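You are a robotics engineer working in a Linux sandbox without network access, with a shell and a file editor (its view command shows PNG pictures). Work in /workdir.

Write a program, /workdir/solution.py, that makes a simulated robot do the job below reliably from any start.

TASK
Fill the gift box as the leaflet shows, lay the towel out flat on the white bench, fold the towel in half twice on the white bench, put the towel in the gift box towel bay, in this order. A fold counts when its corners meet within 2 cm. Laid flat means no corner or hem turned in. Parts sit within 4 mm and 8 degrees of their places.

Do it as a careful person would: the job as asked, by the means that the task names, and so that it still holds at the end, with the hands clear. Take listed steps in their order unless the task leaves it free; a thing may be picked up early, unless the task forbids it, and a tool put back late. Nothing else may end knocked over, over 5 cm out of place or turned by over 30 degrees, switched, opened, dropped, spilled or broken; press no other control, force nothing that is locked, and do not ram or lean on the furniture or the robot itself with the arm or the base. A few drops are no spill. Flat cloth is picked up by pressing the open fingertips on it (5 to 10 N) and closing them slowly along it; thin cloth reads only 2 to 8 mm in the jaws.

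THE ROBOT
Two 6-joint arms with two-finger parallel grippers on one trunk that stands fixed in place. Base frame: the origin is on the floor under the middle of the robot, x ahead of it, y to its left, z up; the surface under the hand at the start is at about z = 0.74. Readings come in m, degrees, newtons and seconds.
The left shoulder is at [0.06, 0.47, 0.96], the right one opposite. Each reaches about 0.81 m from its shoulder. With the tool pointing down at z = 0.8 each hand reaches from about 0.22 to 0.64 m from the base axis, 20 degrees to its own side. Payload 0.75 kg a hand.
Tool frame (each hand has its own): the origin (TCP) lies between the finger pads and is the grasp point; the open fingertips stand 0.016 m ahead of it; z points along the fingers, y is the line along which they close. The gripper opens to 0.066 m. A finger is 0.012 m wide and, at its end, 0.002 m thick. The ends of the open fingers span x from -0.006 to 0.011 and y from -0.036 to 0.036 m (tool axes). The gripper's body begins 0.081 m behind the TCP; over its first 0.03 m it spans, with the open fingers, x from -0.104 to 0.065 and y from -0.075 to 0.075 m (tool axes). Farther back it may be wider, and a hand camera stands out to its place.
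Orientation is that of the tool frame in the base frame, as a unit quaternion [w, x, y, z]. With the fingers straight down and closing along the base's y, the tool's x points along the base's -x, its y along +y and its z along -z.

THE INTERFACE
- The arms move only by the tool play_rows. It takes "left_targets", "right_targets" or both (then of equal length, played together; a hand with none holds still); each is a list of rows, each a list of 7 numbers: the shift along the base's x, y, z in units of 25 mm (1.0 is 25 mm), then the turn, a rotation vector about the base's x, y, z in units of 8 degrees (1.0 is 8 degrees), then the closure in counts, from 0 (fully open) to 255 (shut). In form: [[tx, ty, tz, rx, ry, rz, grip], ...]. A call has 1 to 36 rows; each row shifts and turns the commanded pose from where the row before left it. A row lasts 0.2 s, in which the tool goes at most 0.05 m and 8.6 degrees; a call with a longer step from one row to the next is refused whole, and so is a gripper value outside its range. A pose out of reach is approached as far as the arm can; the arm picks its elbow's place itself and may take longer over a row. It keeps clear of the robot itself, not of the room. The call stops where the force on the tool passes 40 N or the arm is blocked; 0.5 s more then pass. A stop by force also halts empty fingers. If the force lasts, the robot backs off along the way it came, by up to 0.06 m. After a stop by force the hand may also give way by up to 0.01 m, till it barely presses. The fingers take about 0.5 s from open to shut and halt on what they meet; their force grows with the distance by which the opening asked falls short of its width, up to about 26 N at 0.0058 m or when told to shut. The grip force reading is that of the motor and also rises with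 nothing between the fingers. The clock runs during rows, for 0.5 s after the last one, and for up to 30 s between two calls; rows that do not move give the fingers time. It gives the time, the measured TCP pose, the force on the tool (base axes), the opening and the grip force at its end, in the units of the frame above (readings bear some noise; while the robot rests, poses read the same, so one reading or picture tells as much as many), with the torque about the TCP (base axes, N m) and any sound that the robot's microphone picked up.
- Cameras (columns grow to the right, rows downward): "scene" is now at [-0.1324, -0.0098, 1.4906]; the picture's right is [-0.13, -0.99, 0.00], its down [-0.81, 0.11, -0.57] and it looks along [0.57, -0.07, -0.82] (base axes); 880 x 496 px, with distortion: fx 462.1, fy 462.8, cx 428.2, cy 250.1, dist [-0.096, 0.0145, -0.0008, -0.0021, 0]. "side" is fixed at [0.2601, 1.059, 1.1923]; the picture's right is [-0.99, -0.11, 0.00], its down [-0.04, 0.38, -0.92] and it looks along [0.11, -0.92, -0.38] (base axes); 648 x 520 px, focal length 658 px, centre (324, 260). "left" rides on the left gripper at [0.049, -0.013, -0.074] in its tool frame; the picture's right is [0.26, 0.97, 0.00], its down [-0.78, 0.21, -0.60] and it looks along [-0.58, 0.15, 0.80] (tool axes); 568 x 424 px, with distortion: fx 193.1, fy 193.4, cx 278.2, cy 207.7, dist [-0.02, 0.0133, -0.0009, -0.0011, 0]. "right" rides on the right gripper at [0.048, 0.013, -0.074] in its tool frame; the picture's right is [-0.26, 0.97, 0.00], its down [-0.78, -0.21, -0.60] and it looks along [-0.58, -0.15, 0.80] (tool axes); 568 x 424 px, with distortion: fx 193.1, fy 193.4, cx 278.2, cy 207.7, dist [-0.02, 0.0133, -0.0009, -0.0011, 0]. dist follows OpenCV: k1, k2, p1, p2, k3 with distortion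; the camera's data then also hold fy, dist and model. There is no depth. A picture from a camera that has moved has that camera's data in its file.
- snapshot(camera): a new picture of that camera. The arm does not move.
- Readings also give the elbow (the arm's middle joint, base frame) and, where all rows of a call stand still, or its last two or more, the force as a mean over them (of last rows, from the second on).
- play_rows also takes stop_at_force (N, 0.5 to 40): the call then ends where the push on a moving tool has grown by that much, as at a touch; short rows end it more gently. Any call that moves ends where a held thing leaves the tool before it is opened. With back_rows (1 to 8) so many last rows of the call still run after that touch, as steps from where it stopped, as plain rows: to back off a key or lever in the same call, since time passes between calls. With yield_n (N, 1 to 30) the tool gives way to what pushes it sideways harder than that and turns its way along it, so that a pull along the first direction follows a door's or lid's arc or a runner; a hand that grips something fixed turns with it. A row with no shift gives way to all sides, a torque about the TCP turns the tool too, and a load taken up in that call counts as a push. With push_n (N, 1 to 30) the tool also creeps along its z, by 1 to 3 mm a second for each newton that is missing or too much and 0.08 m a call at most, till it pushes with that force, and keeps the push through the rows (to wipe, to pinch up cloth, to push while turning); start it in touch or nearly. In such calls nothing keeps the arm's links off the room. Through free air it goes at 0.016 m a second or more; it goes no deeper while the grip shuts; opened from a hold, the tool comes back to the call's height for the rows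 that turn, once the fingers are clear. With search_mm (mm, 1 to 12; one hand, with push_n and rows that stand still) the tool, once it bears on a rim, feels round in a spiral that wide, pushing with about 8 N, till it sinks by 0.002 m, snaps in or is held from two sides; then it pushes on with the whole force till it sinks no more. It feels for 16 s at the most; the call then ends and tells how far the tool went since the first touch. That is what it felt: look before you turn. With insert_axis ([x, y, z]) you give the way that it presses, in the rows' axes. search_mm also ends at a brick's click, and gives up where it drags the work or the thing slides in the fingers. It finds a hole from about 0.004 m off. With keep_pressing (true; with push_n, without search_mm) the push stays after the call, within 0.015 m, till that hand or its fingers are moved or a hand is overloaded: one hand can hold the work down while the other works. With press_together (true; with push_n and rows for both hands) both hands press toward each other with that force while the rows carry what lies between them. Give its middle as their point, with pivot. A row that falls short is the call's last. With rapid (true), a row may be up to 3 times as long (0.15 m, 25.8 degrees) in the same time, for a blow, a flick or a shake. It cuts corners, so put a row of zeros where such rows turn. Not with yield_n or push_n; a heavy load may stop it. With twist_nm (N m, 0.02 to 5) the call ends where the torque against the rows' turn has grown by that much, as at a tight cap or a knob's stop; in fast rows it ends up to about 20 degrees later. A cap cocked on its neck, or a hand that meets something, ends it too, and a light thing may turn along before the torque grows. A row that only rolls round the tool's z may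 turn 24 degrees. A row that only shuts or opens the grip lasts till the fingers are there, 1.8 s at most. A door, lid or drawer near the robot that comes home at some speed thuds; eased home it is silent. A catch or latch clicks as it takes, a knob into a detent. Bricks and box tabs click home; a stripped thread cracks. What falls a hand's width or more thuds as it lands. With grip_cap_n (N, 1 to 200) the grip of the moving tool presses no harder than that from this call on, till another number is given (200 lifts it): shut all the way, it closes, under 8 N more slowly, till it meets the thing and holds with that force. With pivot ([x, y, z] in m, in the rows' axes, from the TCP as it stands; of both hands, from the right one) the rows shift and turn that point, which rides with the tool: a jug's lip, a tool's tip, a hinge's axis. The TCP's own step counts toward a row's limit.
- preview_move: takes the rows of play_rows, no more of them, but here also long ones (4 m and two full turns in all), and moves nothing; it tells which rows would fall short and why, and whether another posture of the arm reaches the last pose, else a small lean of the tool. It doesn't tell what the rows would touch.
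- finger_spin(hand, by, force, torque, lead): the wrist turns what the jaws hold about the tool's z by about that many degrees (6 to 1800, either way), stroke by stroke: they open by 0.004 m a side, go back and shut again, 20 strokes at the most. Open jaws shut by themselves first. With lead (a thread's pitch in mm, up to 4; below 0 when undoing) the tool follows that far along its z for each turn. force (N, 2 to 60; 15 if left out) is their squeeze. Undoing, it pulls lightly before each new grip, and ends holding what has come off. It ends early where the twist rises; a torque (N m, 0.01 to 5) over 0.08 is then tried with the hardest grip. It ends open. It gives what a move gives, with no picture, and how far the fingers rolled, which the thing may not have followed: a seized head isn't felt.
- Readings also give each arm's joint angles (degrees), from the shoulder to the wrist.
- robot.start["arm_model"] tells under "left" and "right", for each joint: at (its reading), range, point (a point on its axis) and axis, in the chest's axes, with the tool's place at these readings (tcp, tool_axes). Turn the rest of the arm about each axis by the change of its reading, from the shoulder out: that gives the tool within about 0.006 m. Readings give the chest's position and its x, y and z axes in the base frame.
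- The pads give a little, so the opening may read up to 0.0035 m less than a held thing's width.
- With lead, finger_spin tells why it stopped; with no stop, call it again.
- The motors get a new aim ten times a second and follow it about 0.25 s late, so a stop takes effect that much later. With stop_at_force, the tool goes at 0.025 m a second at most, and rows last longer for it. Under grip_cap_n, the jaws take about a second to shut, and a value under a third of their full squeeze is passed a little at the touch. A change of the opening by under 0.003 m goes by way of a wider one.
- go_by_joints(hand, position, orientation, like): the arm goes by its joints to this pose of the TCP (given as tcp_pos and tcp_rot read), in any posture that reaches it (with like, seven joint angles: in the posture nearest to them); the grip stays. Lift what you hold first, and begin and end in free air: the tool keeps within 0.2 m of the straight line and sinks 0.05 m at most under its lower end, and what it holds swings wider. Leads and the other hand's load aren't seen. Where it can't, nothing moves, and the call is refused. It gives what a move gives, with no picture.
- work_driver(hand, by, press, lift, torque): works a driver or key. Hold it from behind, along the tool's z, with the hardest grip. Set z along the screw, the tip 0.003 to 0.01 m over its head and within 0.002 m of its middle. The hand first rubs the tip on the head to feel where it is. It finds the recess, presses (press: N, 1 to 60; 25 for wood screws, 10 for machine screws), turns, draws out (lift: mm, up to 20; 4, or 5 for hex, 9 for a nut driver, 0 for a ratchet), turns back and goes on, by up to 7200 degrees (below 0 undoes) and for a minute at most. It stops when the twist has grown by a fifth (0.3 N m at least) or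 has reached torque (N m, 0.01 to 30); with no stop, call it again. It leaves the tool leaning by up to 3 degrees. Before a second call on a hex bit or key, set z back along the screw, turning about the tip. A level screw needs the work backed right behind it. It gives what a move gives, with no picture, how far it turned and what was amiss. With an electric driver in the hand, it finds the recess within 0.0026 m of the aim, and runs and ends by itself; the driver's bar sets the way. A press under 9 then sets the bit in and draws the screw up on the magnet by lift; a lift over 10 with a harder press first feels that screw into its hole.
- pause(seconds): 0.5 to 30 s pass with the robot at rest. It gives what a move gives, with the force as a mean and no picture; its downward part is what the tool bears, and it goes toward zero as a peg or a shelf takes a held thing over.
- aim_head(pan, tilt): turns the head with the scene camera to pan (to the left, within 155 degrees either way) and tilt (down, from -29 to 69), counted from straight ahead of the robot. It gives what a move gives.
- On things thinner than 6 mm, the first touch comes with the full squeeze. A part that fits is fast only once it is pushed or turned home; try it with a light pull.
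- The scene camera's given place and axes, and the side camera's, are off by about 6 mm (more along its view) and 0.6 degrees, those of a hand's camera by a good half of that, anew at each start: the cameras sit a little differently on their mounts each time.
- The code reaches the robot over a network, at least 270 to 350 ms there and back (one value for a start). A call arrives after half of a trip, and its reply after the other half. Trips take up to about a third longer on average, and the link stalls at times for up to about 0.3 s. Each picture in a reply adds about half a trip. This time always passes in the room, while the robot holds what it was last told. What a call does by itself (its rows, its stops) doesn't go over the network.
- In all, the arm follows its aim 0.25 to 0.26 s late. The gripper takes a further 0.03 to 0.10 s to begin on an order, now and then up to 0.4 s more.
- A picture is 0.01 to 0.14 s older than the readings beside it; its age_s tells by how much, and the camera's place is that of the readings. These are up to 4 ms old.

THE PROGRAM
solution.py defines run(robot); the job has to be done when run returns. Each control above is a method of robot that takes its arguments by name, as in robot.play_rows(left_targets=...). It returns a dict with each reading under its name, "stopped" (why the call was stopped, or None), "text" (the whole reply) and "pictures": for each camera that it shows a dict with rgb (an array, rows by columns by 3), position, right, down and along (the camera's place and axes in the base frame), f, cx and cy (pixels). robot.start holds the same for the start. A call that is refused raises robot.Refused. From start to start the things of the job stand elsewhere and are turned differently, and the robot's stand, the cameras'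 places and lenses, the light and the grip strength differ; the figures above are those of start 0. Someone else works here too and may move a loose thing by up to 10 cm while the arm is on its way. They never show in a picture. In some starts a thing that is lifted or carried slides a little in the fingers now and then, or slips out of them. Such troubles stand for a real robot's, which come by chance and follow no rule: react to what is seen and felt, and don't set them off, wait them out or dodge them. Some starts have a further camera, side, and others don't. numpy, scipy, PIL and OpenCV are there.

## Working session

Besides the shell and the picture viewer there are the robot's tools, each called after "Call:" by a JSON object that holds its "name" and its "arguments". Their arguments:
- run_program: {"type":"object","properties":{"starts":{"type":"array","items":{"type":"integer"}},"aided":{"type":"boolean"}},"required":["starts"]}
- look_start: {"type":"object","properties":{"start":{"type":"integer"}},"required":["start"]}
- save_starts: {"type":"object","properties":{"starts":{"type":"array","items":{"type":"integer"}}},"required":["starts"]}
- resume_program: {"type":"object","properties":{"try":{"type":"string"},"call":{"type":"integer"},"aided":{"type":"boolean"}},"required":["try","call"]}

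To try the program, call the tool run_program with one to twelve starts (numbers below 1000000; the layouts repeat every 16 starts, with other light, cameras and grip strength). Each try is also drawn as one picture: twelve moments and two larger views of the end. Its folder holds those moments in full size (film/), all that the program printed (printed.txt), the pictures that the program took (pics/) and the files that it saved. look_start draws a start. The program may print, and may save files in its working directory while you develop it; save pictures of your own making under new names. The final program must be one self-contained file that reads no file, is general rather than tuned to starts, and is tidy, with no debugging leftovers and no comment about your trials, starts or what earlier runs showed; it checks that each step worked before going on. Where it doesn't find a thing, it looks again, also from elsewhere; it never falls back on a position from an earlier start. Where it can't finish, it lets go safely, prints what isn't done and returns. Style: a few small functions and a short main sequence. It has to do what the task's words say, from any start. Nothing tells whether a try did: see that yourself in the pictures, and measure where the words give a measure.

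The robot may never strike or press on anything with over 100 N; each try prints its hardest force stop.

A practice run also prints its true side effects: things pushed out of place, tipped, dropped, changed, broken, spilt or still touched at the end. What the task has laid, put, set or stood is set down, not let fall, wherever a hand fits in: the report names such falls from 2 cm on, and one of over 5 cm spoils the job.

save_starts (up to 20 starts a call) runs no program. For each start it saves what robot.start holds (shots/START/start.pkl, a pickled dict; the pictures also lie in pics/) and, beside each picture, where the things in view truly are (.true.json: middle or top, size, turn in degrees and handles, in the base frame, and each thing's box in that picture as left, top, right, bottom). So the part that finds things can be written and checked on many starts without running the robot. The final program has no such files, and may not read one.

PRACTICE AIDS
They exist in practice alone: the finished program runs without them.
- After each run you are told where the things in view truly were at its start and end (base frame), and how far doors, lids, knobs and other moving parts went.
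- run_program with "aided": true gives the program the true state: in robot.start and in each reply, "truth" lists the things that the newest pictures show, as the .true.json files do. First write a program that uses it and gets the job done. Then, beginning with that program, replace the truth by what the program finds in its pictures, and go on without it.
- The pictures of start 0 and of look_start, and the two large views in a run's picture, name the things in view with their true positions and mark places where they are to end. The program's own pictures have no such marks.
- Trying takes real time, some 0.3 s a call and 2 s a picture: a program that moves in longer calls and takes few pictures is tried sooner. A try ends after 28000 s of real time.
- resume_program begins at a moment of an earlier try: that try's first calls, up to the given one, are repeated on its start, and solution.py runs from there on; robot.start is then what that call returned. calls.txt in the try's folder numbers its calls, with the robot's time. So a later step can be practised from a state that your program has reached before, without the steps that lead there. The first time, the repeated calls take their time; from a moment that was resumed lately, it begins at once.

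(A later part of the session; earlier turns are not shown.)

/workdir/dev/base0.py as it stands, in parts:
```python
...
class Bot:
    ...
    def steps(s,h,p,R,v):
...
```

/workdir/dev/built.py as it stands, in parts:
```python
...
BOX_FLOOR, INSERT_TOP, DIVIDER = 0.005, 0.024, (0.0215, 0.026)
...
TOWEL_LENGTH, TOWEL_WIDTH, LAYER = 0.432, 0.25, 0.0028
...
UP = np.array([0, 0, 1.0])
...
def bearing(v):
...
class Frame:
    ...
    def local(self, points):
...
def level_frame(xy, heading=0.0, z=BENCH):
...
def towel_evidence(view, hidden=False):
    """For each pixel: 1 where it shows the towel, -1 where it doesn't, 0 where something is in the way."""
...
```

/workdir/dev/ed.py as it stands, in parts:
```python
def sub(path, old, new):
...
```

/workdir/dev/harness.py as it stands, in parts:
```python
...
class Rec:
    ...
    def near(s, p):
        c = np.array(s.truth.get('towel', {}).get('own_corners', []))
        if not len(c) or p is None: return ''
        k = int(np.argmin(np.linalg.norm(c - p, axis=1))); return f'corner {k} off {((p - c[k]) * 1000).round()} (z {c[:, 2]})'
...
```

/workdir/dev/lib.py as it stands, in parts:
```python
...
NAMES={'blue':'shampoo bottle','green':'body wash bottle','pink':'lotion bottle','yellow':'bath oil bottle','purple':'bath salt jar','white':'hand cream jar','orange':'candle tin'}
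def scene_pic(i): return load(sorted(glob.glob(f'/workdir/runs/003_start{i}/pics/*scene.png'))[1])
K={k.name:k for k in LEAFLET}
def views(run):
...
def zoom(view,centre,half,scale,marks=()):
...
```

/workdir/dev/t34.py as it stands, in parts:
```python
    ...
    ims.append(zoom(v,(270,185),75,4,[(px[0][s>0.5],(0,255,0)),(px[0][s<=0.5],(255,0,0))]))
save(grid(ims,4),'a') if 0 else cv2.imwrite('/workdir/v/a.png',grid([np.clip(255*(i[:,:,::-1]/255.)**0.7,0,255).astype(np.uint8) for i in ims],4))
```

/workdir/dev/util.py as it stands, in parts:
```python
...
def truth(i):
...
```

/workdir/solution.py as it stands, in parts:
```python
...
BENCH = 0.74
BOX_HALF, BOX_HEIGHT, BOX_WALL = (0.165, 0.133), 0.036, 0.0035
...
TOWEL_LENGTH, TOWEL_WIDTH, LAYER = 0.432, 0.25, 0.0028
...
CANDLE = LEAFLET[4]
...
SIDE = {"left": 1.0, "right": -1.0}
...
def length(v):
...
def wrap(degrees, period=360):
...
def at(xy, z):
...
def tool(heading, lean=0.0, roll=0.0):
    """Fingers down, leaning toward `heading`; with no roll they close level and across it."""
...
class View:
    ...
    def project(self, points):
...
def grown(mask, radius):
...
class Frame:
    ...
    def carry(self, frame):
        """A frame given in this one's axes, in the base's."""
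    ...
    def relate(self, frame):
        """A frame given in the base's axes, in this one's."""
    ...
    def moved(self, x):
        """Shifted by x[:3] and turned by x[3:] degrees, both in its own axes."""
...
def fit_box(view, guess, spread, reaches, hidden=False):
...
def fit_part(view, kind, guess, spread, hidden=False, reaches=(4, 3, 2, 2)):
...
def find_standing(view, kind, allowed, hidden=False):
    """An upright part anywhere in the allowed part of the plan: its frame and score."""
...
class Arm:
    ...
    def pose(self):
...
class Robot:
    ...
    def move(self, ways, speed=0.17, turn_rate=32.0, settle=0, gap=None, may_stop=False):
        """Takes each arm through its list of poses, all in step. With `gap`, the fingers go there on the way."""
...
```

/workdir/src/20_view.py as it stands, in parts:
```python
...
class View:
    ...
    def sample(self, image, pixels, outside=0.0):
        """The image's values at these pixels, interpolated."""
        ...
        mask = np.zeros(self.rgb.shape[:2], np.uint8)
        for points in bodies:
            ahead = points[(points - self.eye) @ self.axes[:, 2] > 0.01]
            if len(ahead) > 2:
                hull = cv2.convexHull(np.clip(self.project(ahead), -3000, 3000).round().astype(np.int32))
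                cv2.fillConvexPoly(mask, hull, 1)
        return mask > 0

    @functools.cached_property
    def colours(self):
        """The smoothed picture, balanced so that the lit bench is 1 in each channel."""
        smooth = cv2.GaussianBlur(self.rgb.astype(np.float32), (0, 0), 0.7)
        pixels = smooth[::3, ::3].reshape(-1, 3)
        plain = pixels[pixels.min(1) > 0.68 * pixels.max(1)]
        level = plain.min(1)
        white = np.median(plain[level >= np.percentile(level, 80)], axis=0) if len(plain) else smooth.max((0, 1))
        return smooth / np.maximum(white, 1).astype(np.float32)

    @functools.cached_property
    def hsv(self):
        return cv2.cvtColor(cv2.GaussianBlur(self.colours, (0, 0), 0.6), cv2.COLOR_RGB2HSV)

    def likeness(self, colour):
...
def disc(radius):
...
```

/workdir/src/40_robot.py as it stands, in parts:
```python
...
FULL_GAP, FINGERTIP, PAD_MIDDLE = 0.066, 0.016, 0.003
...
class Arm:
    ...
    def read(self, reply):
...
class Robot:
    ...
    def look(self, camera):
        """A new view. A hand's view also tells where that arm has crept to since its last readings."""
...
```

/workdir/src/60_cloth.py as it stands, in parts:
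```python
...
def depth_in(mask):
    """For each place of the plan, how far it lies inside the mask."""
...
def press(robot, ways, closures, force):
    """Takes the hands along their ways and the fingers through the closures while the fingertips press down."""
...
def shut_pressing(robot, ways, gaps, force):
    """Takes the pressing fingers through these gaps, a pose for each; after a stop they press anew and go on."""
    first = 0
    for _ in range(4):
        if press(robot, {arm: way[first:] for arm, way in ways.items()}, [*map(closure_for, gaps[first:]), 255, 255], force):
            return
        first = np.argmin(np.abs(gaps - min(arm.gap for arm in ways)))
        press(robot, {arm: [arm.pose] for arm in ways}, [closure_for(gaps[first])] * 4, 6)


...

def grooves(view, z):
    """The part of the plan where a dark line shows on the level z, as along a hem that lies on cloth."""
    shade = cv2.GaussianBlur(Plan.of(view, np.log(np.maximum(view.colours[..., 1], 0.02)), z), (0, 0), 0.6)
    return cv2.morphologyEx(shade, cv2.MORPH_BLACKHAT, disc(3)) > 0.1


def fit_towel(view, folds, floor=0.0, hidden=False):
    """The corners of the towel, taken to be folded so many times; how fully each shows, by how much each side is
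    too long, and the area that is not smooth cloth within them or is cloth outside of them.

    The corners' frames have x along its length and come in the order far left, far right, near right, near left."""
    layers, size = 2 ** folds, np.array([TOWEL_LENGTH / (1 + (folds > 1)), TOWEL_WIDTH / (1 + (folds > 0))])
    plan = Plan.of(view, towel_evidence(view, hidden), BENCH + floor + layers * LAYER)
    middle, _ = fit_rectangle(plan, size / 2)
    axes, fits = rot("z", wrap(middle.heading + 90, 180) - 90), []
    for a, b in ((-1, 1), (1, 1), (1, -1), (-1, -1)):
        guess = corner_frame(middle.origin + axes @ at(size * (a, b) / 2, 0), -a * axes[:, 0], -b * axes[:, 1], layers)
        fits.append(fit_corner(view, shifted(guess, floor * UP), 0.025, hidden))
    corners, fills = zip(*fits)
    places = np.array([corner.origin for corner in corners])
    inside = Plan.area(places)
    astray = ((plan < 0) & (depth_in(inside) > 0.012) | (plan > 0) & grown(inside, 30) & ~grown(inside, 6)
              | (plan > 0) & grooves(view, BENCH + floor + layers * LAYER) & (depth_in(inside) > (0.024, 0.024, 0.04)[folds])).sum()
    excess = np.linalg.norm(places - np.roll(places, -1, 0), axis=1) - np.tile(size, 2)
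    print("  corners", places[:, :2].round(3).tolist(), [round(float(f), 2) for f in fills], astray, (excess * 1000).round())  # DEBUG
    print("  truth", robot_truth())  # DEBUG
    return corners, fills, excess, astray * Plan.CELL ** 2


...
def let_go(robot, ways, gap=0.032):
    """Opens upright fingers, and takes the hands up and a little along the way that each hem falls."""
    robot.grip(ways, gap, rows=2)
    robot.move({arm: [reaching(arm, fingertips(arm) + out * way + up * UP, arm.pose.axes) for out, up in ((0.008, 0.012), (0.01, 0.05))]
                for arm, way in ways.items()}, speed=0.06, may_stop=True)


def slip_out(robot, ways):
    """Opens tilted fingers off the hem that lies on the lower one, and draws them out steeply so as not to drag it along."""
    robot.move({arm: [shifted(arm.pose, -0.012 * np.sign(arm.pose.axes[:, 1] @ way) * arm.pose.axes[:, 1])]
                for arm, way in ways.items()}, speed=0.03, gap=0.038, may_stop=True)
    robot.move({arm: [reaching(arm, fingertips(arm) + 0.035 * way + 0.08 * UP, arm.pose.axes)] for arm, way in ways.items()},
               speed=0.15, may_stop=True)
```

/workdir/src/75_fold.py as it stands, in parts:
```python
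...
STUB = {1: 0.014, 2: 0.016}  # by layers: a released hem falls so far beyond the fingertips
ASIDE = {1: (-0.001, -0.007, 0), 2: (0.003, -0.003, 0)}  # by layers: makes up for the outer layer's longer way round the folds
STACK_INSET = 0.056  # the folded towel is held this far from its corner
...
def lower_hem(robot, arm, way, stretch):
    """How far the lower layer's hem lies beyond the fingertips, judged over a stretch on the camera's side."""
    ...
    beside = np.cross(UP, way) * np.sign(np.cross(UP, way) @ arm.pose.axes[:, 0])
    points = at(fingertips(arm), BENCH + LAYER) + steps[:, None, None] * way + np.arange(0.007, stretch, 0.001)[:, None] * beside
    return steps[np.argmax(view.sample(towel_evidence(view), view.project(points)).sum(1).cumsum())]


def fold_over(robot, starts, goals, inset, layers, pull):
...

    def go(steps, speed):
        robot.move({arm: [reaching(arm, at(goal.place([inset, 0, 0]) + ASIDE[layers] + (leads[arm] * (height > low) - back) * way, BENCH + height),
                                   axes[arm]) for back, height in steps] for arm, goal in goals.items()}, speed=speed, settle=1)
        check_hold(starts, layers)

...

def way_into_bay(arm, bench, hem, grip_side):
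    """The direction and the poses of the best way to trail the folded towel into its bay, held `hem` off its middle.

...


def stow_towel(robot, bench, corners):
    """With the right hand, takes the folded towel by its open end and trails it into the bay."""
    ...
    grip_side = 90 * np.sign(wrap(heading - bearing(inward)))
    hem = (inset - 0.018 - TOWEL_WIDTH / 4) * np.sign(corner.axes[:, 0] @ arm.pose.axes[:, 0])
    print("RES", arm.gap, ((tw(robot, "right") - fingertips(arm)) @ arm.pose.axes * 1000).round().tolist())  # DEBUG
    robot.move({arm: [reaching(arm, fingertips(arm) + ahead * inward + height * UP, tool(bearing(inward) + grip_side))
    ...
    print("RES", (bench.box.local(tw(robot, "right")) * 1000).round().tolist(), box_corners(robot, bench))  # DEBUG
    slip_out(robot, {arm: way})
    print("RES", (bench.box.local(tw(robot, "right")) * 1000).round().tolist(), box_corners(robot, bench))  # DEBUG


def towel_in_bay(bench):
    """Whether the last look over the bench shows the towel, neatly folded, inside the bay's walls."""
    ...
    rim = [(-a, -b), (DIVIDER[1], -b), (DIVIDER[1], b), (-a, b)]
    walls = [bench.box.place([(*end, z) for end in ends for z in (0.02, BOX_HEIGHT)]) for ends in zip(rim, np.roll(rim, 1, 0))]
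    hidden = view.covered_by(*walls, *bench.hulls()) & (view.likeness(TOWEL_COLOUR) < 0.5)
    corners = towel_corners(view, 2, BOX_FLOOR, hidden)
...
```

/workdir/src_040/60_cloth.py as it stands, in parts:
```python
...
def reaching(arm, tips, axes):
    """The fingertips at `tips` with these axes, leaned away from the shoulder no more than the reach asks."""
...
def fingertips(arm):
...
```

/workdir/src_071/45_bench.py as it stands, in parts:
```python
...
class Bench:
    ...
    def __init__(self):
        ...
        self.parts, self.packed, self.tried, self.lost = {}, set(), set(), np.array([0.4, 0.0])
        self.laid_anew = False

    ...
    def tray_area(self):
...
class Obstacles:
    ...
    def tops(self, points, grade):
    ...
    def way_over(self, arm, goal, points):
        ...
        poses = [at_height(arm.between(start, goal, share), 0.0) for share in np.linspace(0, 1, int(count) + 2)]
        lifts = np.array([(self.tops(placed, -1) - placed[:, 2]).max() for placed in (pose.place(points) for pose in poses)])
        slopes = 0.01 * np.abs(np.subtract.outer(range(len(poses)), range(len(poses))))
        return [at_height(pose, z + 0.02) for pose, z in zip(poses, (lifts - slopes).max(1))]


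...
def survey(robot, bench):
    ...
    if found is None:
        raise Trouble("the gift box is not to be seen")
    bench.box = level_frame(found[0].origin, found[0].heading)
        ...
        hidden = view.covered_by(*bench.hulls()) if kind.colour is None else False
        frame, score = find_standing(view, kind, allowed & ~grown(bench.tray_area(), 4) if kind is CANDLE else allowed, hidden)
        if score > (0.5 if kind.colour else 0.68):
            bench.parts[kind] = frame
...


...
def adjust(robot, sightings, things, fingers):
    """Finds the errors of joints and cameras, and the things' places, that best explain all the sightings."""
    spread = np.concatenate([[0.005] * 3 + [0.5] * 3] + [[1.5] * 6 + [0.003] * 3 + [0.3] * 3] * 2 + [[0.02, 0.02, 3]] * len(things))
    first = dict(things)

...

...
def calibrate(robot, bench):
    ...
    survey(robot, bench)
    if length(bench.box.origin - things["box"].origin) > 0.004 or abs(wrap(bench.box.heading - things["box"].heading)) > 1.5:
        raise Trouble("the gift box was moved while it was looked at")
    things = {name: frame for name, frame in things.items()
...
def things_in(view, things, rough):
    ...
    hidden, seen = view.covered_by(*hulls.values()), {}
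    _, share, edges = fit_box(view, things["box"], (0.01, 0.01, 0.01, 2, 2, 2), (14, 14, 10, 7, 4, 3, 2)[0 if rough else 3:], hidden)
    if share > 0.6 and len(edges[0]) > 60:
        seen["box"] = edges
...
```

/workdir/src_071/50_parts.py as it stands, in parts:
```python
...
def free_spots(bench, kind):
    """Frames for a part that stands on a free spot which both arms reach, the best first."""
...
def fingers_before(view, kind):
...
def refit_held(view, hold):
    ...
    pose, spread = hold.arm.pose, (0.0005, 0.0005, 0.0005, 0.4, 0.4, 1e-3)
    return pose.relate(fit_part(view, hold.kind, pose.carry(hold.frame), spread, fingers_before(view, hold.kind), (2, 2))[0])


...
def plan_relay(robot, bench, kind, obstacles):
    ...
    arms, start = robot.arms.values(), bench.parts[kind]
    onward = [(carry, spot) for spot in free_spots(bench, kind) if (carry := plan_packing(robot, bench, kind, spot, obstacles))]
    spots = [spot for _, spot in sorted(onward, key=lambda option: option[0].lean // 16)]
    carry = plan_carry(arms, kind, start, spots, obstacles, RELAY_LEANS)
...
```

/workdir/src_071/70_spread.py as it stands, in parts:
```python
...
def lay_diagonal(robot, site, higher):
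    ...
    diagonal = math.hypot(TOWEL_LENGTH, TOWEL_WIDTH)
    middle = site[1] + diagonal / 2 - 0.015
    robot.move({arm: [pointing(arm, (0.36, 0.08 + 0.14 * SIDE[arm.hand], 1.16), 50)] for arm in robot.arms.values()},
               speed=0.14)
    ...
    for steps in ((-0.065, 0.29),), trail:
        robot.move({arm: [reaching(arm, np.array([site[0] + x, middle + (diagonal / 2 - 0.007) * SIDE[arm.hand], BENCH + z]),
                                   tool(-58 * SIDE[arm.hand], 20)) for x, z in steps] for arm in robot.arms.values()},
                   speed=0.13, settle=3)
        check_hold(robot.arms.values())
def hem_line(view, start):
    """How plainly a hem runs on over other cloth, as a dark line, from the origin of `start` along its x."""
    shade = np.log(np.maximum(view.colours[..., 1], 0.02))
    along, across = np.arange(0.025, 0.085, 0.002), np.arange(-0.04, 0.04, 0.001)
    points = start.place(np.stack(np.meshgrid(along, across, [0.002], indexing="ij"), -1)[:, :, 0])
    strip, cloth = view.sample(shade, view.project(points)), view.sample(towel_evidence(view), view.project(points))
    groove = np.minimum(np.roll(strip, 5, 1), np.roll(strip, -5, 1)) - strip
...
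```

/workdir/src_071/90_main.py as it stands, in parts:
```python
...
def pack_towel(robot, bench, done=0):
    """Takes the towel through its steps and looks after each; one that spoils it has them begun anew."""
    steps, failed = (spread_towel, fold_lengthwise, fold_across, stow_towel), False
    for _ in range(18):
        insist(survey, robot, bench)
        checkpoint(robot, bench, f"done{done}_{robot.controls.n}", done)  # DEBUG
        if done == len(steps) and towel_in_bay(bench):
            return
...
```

```bash
cd /workdir && PYTHONPATH=dev python3 - <<'E'
from ed import *
p='src/45_bench.py'
sub(p,'''        lifts = np.array([(self.tops(placed, -1) - placed[:, 2]).max() for placed in (pose.place(points) for pose in poses)])
''','''        hulls = [pose.place(points) for pose in poses]
        lifts = np.array([(self.tops(hull, -1) - hull[:, 2]).max() for hull in hulls])
''')
sub(p,'''        frame, score = find_standing(view, kind, allowed & ~grown(bench.tray_area(), 4) if kind is CANDLE else allowed, hidden)
''','''        frame, score = find_standing(view, kind, allowed & ~(grown(bench.tray_area(), 4) & (kind is CANDLE)), hidden)
''')
sub(p,'''[0.3] * 3] * 2 + [[0.02, 0.02, 3]] * len(things))''','''[0.3] * 3] * 2
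                            + [[0.02, 0.02, 3]] * len(things))''')
sub(p,'''    if length(bench.box.origin - things["box"].origin) > 0.004 or abs(wrap(bench.box.heading - things["box"].heading)) > 1.5:
''','''    moved = things["box"].relate(bench.box)
    if length(moved.origin) > 0.004 or abs(moved.heading) > 1.5:
''')
sub(p,'''    _, share, edges = fit_box(view, things["box"], (0.01, 0.01, 0.01, 2, 2, 2), (14, 14, 10, 7, 4, 3, 2)[0 if rough else 3:], hidden)
''','''    reaches = (14, 14, 10) * rough + (7, 4, 3, 2)
    _, share, edges = fit_box(view, things["box"], (0.01, 0.01, 0.01, 2, 2, 2), reaches, hidden)
''')
p='src/50_parts.py'
sub(p,'''    return pose.relate(fit_part(view, hold.kind, pose.carry(hold.frame), spread, fingers_before(view, hold.kind), (2, 2))[0])
''','''    frame, _, _ = fit_part(view, hold.kind, pose.carry(hold.frame), spread, fingers_before(view, hold.kind), (2, 2))
    return pose.relate(frame)
''')
sub(p,'''for spot in free_spots(bench, kind) if (carry := plan''','''for spot in free_spots(bench, kind)
              if (carry := plan''')
p='src/60_cloth.py'
sub(p,'''        if press(robot, {arm: way[first:] for arm, way in ways.items()}, [*map(closure_for, gaps[first:]), 255, 255], force):
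''','''        closures = [*map(closure_for, gaps[first:]), 255, 255]
        if press(robot, {arm: way[first:] for arm, way in ways.items()}, closures, force):
''')
sub(p,'''    astray = ((plan < 0) & (depth_in(inside) > 0.012) | (plan > 0) & grown(inside, 30) & ~grown(inside, 6)
              | (plan > 0) & grooves(view, BENCH + floor + layers * LAYER) & (depth_in(inside) > (0.024, 0.024, 0.04)[folds])).sum()
''','''    creased = grooves(view, BENCH + floor + layers * LAYER) & (depth_in(inside) > (0.024, 0.024, 0.04)[folds])
    astray = ((plan < 0) & (depth_in(inside) > 0.012) | (plan > 0) & (creased | grown(inside, 30) & ~grown(inside, 6))).sum()
''')
sub(p,'''arm.pose.axes) for out, up in ((0.008, 0.012), (0.01, 0.05))]
                for arm, way in ways.items()}, speed=0.06, may_stop=True)''','''arm.pose.axes)
                      for out, up in ((0.008, 0.012), (0.01, 0.05))] for arm, way in ways.items()},
               speed=0.06, may_stop=True)''')
sub(p,'''"""Opens tilted fingers off the hem that lies on the lower one, and draws them out steeply so as not to drag it along."""''','''"""Opens tilted fingers off the hem that lies on the lower one, and draws them out steeply so as not to drag it."""''')
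sub(p,'''arm.pose.axes)] for arm, way in ways.items()},
               speed=0.15, may_stop=True)''','''arm.pose.axes)]
                for arm, way in ways.items()}, speed=0.15, may_stop=True)''')
p='src/70_spread.py'
sub(p,'''    middle = site[1] + diagonal / 2 - 0.015
''','''    sides = {arm: site[1] + diagonal / 2 - 0.015 + (diagonal / 2 - 0.007) * SIDE[arm.hand] for arm in robot.arms.values()}
''')
sub(p,'''np.array([site[0] + x, middle + (diagonal / 2 - 0.007) * SIDE[arm.hand], BENCH + z]),
                                   tool(-58 * SIDE[arm.hand], 20)) for x, z in steps] for arm in robot.arms.values()},
                   speed=0.13, settle=3)''','''np.array([site[0] + x, y, BENCH + z]), tool(-58 * SIDE[arm.hand], 20))
                          for x, z in steps] for arm, y in sides.items()}, speed=0.13, settle=3)''')
p='src/75_fold.py'
sub(p,'''# by layers: makes up for the outer layer's longer way round the folds''','''# by layers: allows for the outer layer's longer way round''')
sub(p,'''    points = at(fingertips(arm), BENCH + LAYER) + steps[:, None, None] * way + np.arange(0.007, stretch, 0.001)[:, None] * beside
''','''    line = at(fingertips(arm), BENCH + LAYER) + np.arange(0.007, stretch, 0.001)[:, None] * beside
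    points = line + steps[:, None, None] * way
''')
sub(p,'''    def go(steps, speed):
        robot.move({arm: [reaching(arm, at(goal.place([inset, 0, 0]) + ASIDE[layers] + (leads[arm] * (height > low) - back) * way, BENCH + height),
                                   axes[arm]) for back, height in steps] for arm, goal in goals.items()}, speed=speed, settle=1)
''','''    def pose(arm, back, height):
        place = goals[arm].place([inset, 0, 0]) + ASIDE[layers] + (leads[arm] * (height > low) - back) * way
        return reaching(arm, at(place, BENCH + height), axes[arm])

    def go(steps, speed):
        robot.move({arm: [pose(arm, *step) for step in steps] for arm in goals}, speed=speed, settle=1)
''')
sub(p,'''for z in (0.02, BOX_HEIGHT)]) for ends in zip''','''for z in (0.02, BOX_HEIGHT)])
             for ends in zip''')
E
python3 build.py final; awk 'length>125 {print NR": "$0}' solution.py; cd dev; python3 t38.py | grep start; ls ../runs | grep '^06[5-9]'; cat > t39.py <<'E'
from lib import *
import os
ims=[]
for r in sorted(os.listdir('/workdir/runs')):
    if not r[:3] in ('068','069','070','071') or not os.path.exists(f'/workdir/runs/{r}/views.pkl'): continue
    V=views(r); last=None
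    for n,v in V.items():
        t=v.truth.get('towel'); b=v.truth.get('gift box')
        if v.camera=='right' and t and b and abs(v.gap['right']-0.038)<0.002:
            c=np.array(t['own_corners'])
            if np.ptp(c[:,:2],axis=0).max()<0.05 and np.linalg.norm(c.mean(0)[:2]-b['centre'][:2])<0.22:
                px=v.project(c); im=zoom(v,px.mean(0),55,4,[(px[np.argsort(c[:,2])[k]],col) for k,col in enumerate([(255,0,0),(255,255,0),(255,0,255),(255,255,255)])])
                im=np.clip(im*1.5,0,255).astype(np.uint8)
                cv2.putText(im,f"{r} {max(np.linalg.norm(a[:2]-b[:2]) for a in c for b in c)*1000:.0f}",(5,20),0,0.6,(255,255,255),1); ims.append(im)
while len(ims)%4: ims.append(0*ims[0])
cv2.imwrite('/workdir/v/a.png',np.vstack([np.hstack(ims[i:i+4]) for i in range(0,len(ims),4)])[:,:,::-1])
E
python3 t39.py
```

```text
071_start36 True
071_start32 True
071_start40 True
071_start39 True
065_start18
066_start18
067_start18
068_start18
069_start18
```

View /workdir/v/a.png

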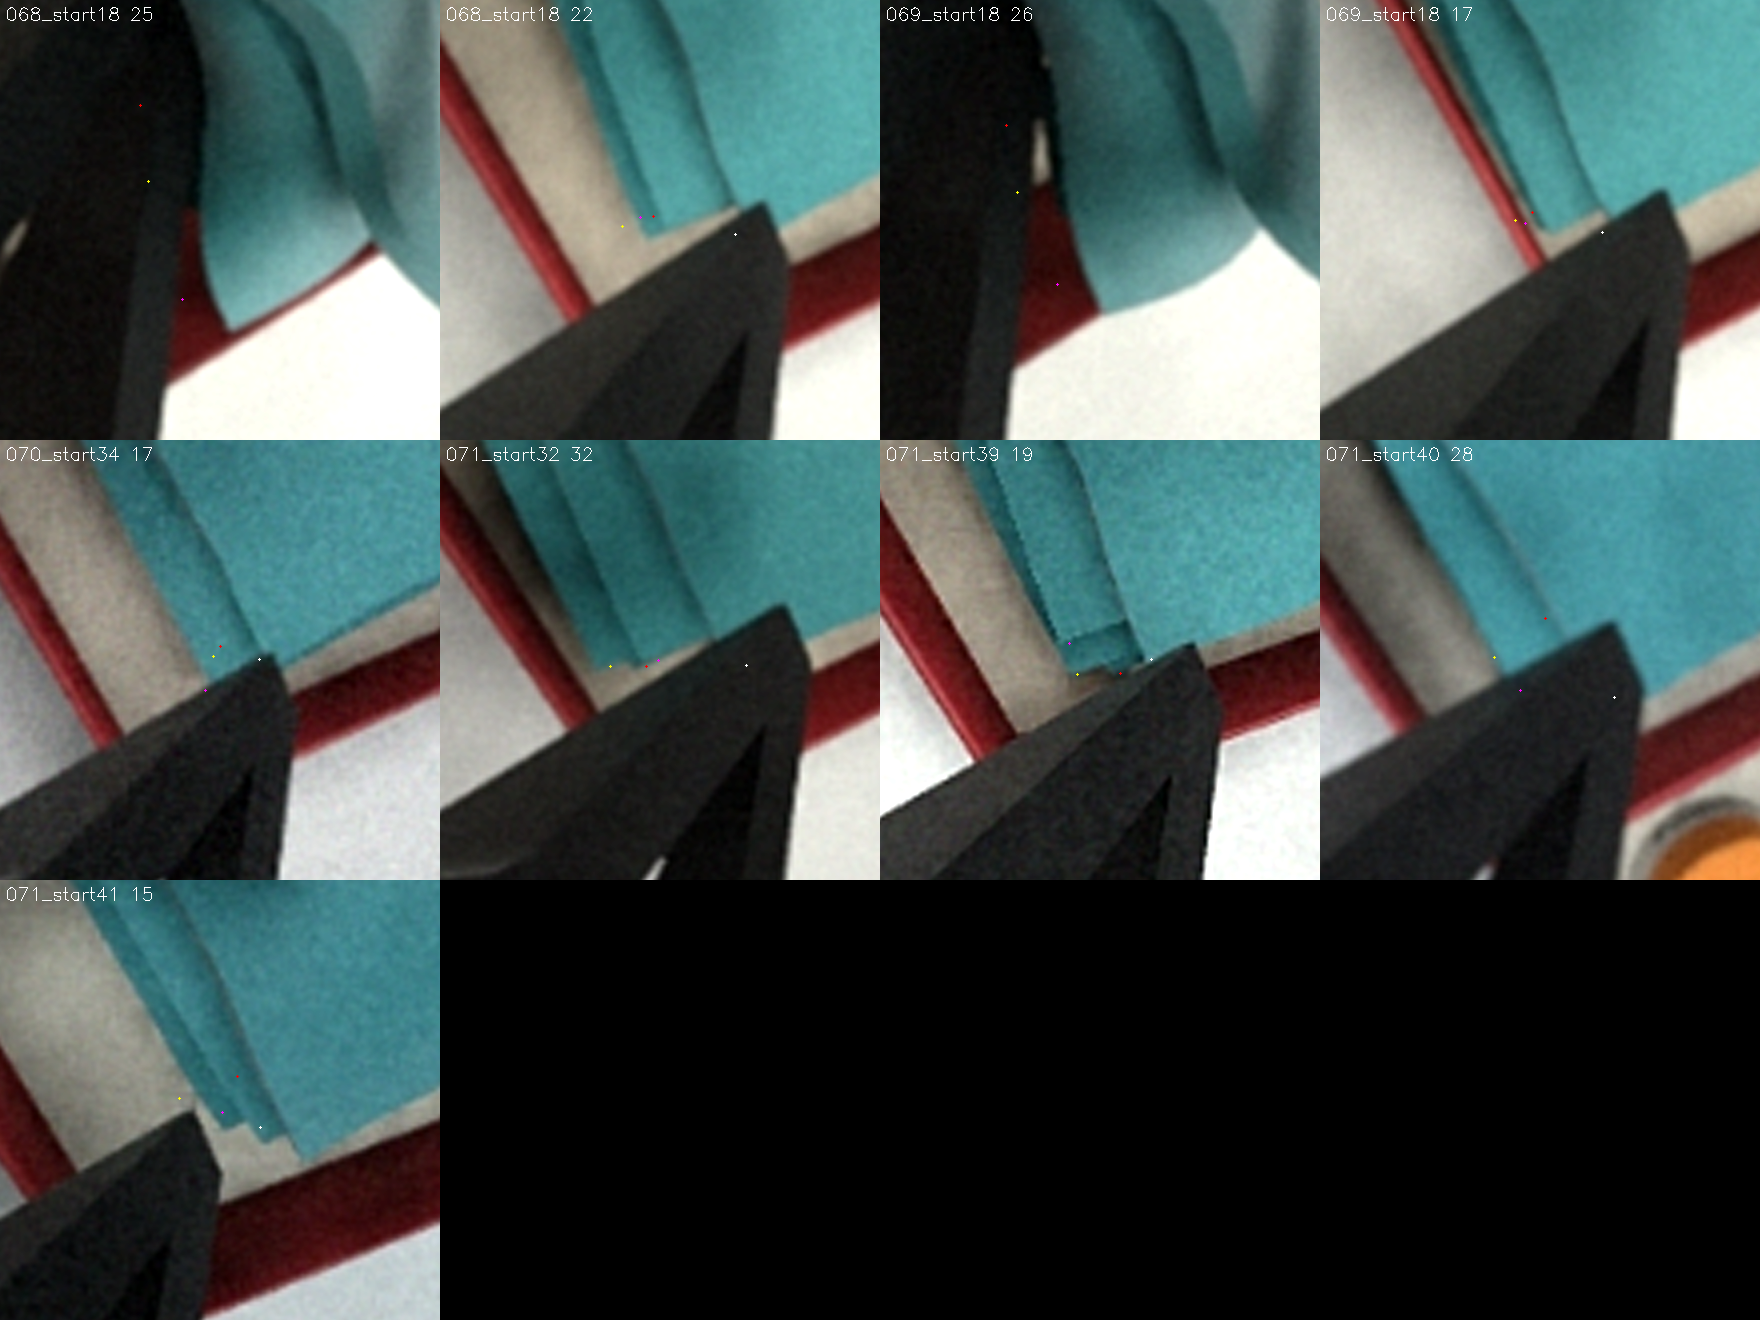

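```bash
cd /workdir/dev && cat > t40.py <<'E'
from lib import *
import os
def hem_step(view, grip, way, toward):
    along, across = np.arange(0.012, 0.042, 0.001), np.arange(-0.045, 0.075, 0.001)
    pixels = view.project(grip + along[:, None, None] * toward + across[:, None] * way)
    shade, cloth = view.sample(np.log(np.maximum(view.colours[..., 1], 0.02)), pixels), view.sample(towel_evidence(view), pixels)
    outer = int(np.median(np.argmax(cloth.cumsum(1), 1)))
    line = np.abs(np.roll(shade, 2, 1) + np.roll(shade, -2, 1) - 2 * shade) 
    signed = np.roll(shade, 2, 1) + np.roll(shade, -2, 1) - 2 * shade
    edge = np.roll(shade, 2, 1) - np.roll(shade, -1, 1)
    ok = np.minimum(np.roll(cloth, 3, 1), np.roll(cloth, -3, 1)) > 0.5
    rows = np.arange(len(along))
    prof = [max((edge*ok)[rows, np.linspace(outer - k - d, outer - k + d, len(rows)).round().astype(int)].mean() for d in range(-4, 5)) for k in range(4, 40)]
    return outer, np.array(prof), shade
ims=[]
for r in sorted(os.listdir('/workdir/runs')):
    if not r[:3] in ('065','066','067','068','069','070','071') or not os.path.exists(f'/workdir/runs/{r}/views.pkl'): continue
    V=views(r)
    for n,v in V.items():
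        t=v.truth.get('towel'); b=v.truth.get('gift box')
        if v.camera=='right' and t and b and v.gap['right']>0.03 and v.pose['right'].origin[2]>0.81:
            c=np.array(t['own_corners'])
            if np.ptp(c[:,:2],axis=0).max()<0.05 and np.linalg.norm(c.mean(0)[:2]-b['centre'][:2])<0.22:
                box=level_frame(b['centre'],b['yaw']); way=box.axes[:,1]*np.sign(box.local(c.mean(0))[1]); P=v.pose['right']
                tips=P.place([PAD_MIDDLE,0,FINGERTIP]); grip=at(tips-0.035*way,BENCH+BOX_FLOOR+0.017)
                toward=np.cross(UP,way)*np.sign(np.cross(UP,way)@(c.mean(0)-grip))
                c=c[np.argsort(c[:,2])]; s=(c-grip)@way*1000
                o,prof,shade=hem_step(v,grip,way,toward)
                pk=[(k+4,round(float(prof[k])*100)) for k in range(1,len(prof)-1) if prof[k]>=prof[k-1] and prof[k]>prof[k+1] and prof[k]>0.025]
                print(r,n,'true',(s.max()-s).round(),'lat',((c-grip)@toward*1000).round(),'outer',o-45,round(s.max()),pk, round(float(toward@P.axes[:,0]),1))
                ims.append(cv2.resize(np.clip((shade-np.median(shade[:,10:40]))*300+128,0,255).astype(np.uint8),None,fx=5,fy=4))
cv2.imwrite('/workdir/v/a.png',np.vstack(ims))
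E
python3 t40.py
```

```text
065_start18 392 true [ 0.  0.  3. 18.] lat [26. 27. 21. 24.] outer 69 74 [(18, 22), (31, 9)] -1.0
066_start18 396 true [ 6.  0. 30.  9.] lat [54. 43. 56. 45.] outer 62 66 [(12, 33), (23, 9), (28, 8), (31, 4)] -1.0
067_start18 392 true [ 6.  0.  5. 20.] lat [32. 30. 28. 34.] outer 66 71 [(20, 20), (28, 9), (30, 11), (34, 6)] -1.0
068_start18 392 true [ 8.  0.  5. 22.] lat [32. 29. 27. 33.] outer 65 70 [(21, 20), (24, 13), (28, 7), (33, 4)] -1.0
069_start18 394 true [ 4.  0.  2. 17.] lat [33. 31. 30. 34.] outer 67 73 [(14, 21), (28, 9)] -1.0
070_start34 546 true [ 9.  6.  0. 16.] lat [39. 38. 44. 38.] outer 61 62 [(16, 30), (22, 7)] -1.0
071_start32 410 true [ 7.  0. 11. 30.] lat [43. 36. 37. 47.] outer 74 85 [(15, 23), (27, 3), (31, 8), (34, 9)] -1.0
071_start39 465 true [ 9.  0.  2. 18.] lat [49. 41. 31. 40.] outer 74 78 [(12, 43), (20, 6), (24, 5), (27, 5), (30, 4), (33, 3)] -1.0
071_start40 438 true [15.  0.  2. 21.] lat [27. 29. 37. 48.] outer 68 69 [(16, 9), (27, 10), (29, 9)] -1.0
071_start40 444 true [15.  0.  2. 21.] lat [ 95.  96. 104. 115.] outer 74 218 [] -0.8
071_start41 502 true [14.  0.  7. 14.] lat [40. 36. 39. 42.] outer 52 56 [(10, 7), (13, 31)] -1.0
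```

View /workdir/v/a.png

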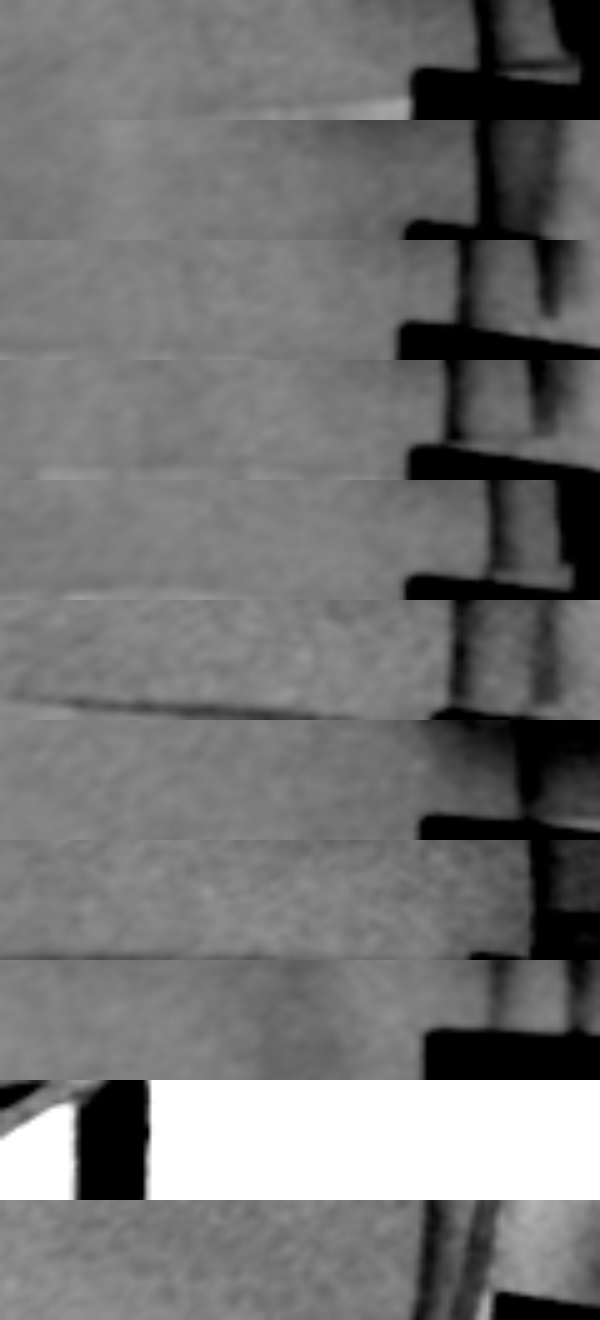

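```bash
cd /workdir/dev && python3 - <<'E'
s=open('t40.py').read()
s=s.replace('np.arange(0.012, 0.042, 0.001), np.arange(-0.045, 0.075, 0.001)','np.arange(0.008, 0.028, 0.001), np.arange(-0.005, 0.115, 0.001)').replace('o-45','o-5').replace('shade[:,10:40]','shade[:,5:25]').replace("range(4, 40)","range(4, 45)")
s=s.replace('for d in range(-4, 5))','for d in range(-3, 4))').replace('(edge*ok)[','(np.clip(edge,-0.2,0.2)*ok)[')
s=s.replace('ok = np.minimum(np.roll(cloth, 3, 1), np.roll(cloth, -3, 1)) > 0.5','ok = cv2.erode(cloth, disc(3)) > 0.3')
open('t40.py','w').write(s)
E
python3 t40.py
```

```text
065_start18 392 true [ 0.  0.  3. 18.] lat [26. 27. 21. 24.] outer 69 74 [(19, 20), (31, 3), (43, 3)] -1.0
066_start18 396 true [ 6.  0. 30.  9.] lat [54. 43. 56. 45.] outer 63 66 [(13, 20)] -1.0
067_start18 392 true [ 6.  0.  5. 20.] lat [32. 30. 28. 34.] outer 66 71 [(20, 20), (31, 3)] -1.0
068_start18 392 true [ 8.  0.  5. 22.] lat [32. 29. 27. 33.] outer 65 70 [(21, 20), (32, 3)] -1.0
069_start18 394 true [ 4.  0.  2. 17.] lat [33. 31. 30. 34.] outer 68 73 [(16, 20)] -1.0
070_start34 546 true [ 9.  6.  0. 16.] lat [39. 38. 44. 38.] outer 61 62 [(16, 20), (40, 3)] -1.0
071_start32 410 true [ 7.  0. 11. 30.] lat [43. 36. 37. 47.] outer 86 85 [(10, 20), (27, 20), (39, 6)] -1.0
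071_start39 465 true [ 9.  0.  2. 18.] lat [49. 41. 31. 40.] outer 79 78 [(6, 4), (18, 20), (28, 3), (33, 4), (42, 3)] -1.0
071_start40 438 true [15.  0.  2. 21.] lat [27. 29. 37. 48.] outer 68 69 [(15, 15), (22, 3), (24, 3), (33, 3)] -1.0
071_start40 444 true [15.  0.  2. 21.] lat [ 95.  96. 104. 115.] outer 114 218 [] -0.8
071_start41 502 true [14.  0.  7. 14.] lat [40. 36. 39. 42.] outer 53 56 [(14, 20)] -1.0
```

View /workdir/v/a.png

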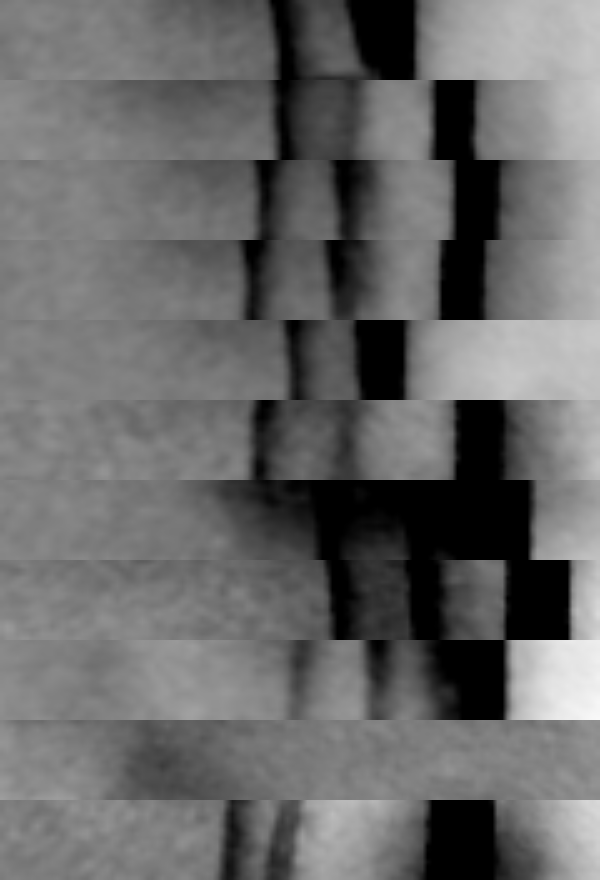

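```bash
cd /workdir && PYTHONPATH=dev python3 - <<'E'
from ed import *
p='src/75_fold.py'
sub(p,'''def stow_towel(robot, bench, corners):''','''def hem_step(view, start, way, along):
    """How far the top layer's hem lies short of the outermost one, on a strip that runs from `start` this way."""
    pixels = view.project(start + np.arange(0.008, 0.028, 0.001)[:, None, None] * along + np.arange(0, 0.12, 0.001)[:, None] * way)
    shade, cloth = view.sample(view.shade, pixels), view.sample(towel_evidence(view), pixels)
    drop = np.clip(np.roll(shade, 2, 1) - np.roll(shade, -1, 1), -0.2, 0.2) * (cv2.erode(cloth, disc(3)) > 0.3)
    outermost, rows = int(np.median(np.argmax(cloth.cumsum(1), 1))), np.arange(len(drop))
    plainness = [max(drop[rows, np.linspace(outermost - step - slant, outermost - step + slant, len(rows)).round().astype(int)].mean()
                     for slant in range(-3, 4)) for step in range(45)]
    return 0.001 * max((step for step, value in enumerate(plainness) if value > 0.12), default=0)


def stow_towel(robot, bench, corners):''')
sub(p,'''    hem = (inset - 0.018 - TOWEL_WIDTH / 4) * np.sign(corner.axes[:, 0] @ arm.pose.axes[:, 0])
''','''    corner_side = -np.sign(corner.axes[:, 0] @ arm.pose.axes[:, 0])
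''')
sub(p,'way_into_bay(arm, bench, hem, grip_side)\n    robot','way_into_bay(arm, bench, corner_side * (TOWEL_WIDTH / 4 + 0.018 - inset), grip_side)\n    robot')
sub(p,'''    slip_out(robot, {arm: way})
''','''    slip_out(robot, {arm: way})
    view, along = robot.look(arm.hand), corner_side * tool(bearing(-way) + grip_side)[:, 0]
    bench.hem_step = hem_step(view, at(fingertips(arm) - 0.04 * way, BENCH + BOX_FLOOR + 6 * LAYER), way, along)
    print("  hem step", bench.hem_step)  # DEBUG
''')
sub(p,'''    pixels = view.project(start + np.arange(0.008, 0.028, 0.001)[:, None, None] * along + np.arange(0, 0.12, 0.001)[:, None] * way)
''','''    line = start + np.arange(0, 0.12, 0.001)[:, None] * way
    pixels = view.project(line + np.arange(0.008, 0.028, 0.001)[:, None, None] * along)
''')
sub(p,'''    outermost, rows = int(np.median(np.argmax(cloth.cumsum(1), 1))), np.arange(len(drop))
    plainness = [max(drop[rows, np.linspace(outermost - step - slant, outermost - step + slant, len(rows)).round().astype(int)].mean()
                     for slant in range(-3, 4)) for step in range(45)]
    return 0.001 * max((step for step, value in enumerate(plainness) if value > 0.12), default=0)
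''','''    outermost = np.median(np.argmax(cloth.cumsum(1), 1))
    steps = [step for step in range(45) for slant in range(-3, 4)
             if mean_on_line(drop, outermost - step - slant, outermost - step + slant) > 0.12]
    return 0.001 * max(steps, default=1) - 0.001
''')
p='src/60_cloth.py'
sub(p,'''def grooves(view, z):''','''def mean_on_line(strip, first, last):
    """The strip's mean along the line from this column of its first row to that of its last."""
    return strip[np.arange(len(strip)), np.linspace(first, last, len(strip)).round().astype(int)].mean()


def grooves(view, z):''')
sub(p,'np.log(np.maximum(view.colours[..., 1], 0.02))','view.shade')
p='src/70_spread.py'
sub(p,'''    shade = np.log(np.maximum(view.colours[..., 1], 0.02))
''','')
sub(p,'view.sample(shade, view','view.sample(view.shade, view')
sub(p,'''    rows = np.arange(len(along))
    return max(groove[rows, np.linspace(first, first + drift, len(rows)).round().astype(int)].mean()
               for first in range(28, 53) for drift in range(-14, 15))
''','''    return max(mean_on_line(groove, first, first + drift) for first in range(28, 53) for drift in range(-14, 15))
''')
sub('src/20_view.py','''    @functools.cached_property
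    def hsv(self):''','''    @functools.cached_property
    def shade(self):
        """The brightness on a log scale."""
        return np.log(np.maximum(self.colours[..., 1], 0.02))

    @functools.cached_property
    def hsv(self):''')
sub('src/45_bench.py','self.laid_anew = False','self.laid_anew, self.hem_step = False, 0.0')
p='src/90_main.py'
sub(p,'''    """Takes the towel through its steps and looks after each; one that spoils it has them begun anew."""''','''    """Takes the towel through its steps and looks after each; one that spoils it has them begun anew.

    So have layers that slid apart on the way into the bay, as long as enough rounds are left for that."""''')
sub(p,'for _ in range(18):','for rounds_left in range(24, 0, -1):')
sub(p,'if done == len(steps) and towel_in_bay(bench):','if steps[min(done, 3)] is stow_towel and towel_in_bay(bench) and (bench.hem_step < 0.02 or rounds_left < 14):')
E
sed -n '/^def pack_towel/,/^def return_tray/p' src/90_main.py
```

```text
def pack_towel(robot, bench, done=0):
    """Takes the towel through its steps and looks after each; one that spoils it has them begun anew.

    So have layers that slid apart on the way into the bay, as long as enough rounds are left for that."""
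    steps, failed = (spread_towel, fold_lengthwise, fold_across, stow_towel), False
    for rounds_left in range(24, 0, -1):
        insist(survey, robot, bench)
        checkpoint(robot, bench, f"done{done}_{robot.controls.n}", done)  # DEBUG
        if steps[min(done, 3)] is stow_towel and towel_in_bay(bench) and (bench.hem_step < 0.02 or rounds_left < 14):
            return
        corners = towel_corners(bench.view, done - 1) if 0 < done < len(steps) else None
        done = done if corners else 0
        print("STEP", steps[done].__name__)  # DEBUG
        if attempt(steps[done], robot, bench, corners):
            done, failed = done + 1, False
        else:
            done, failed = 0 if failed else done, True
    raise Trouble("gave up on the towel")


def return_tray(robot, bench):
```

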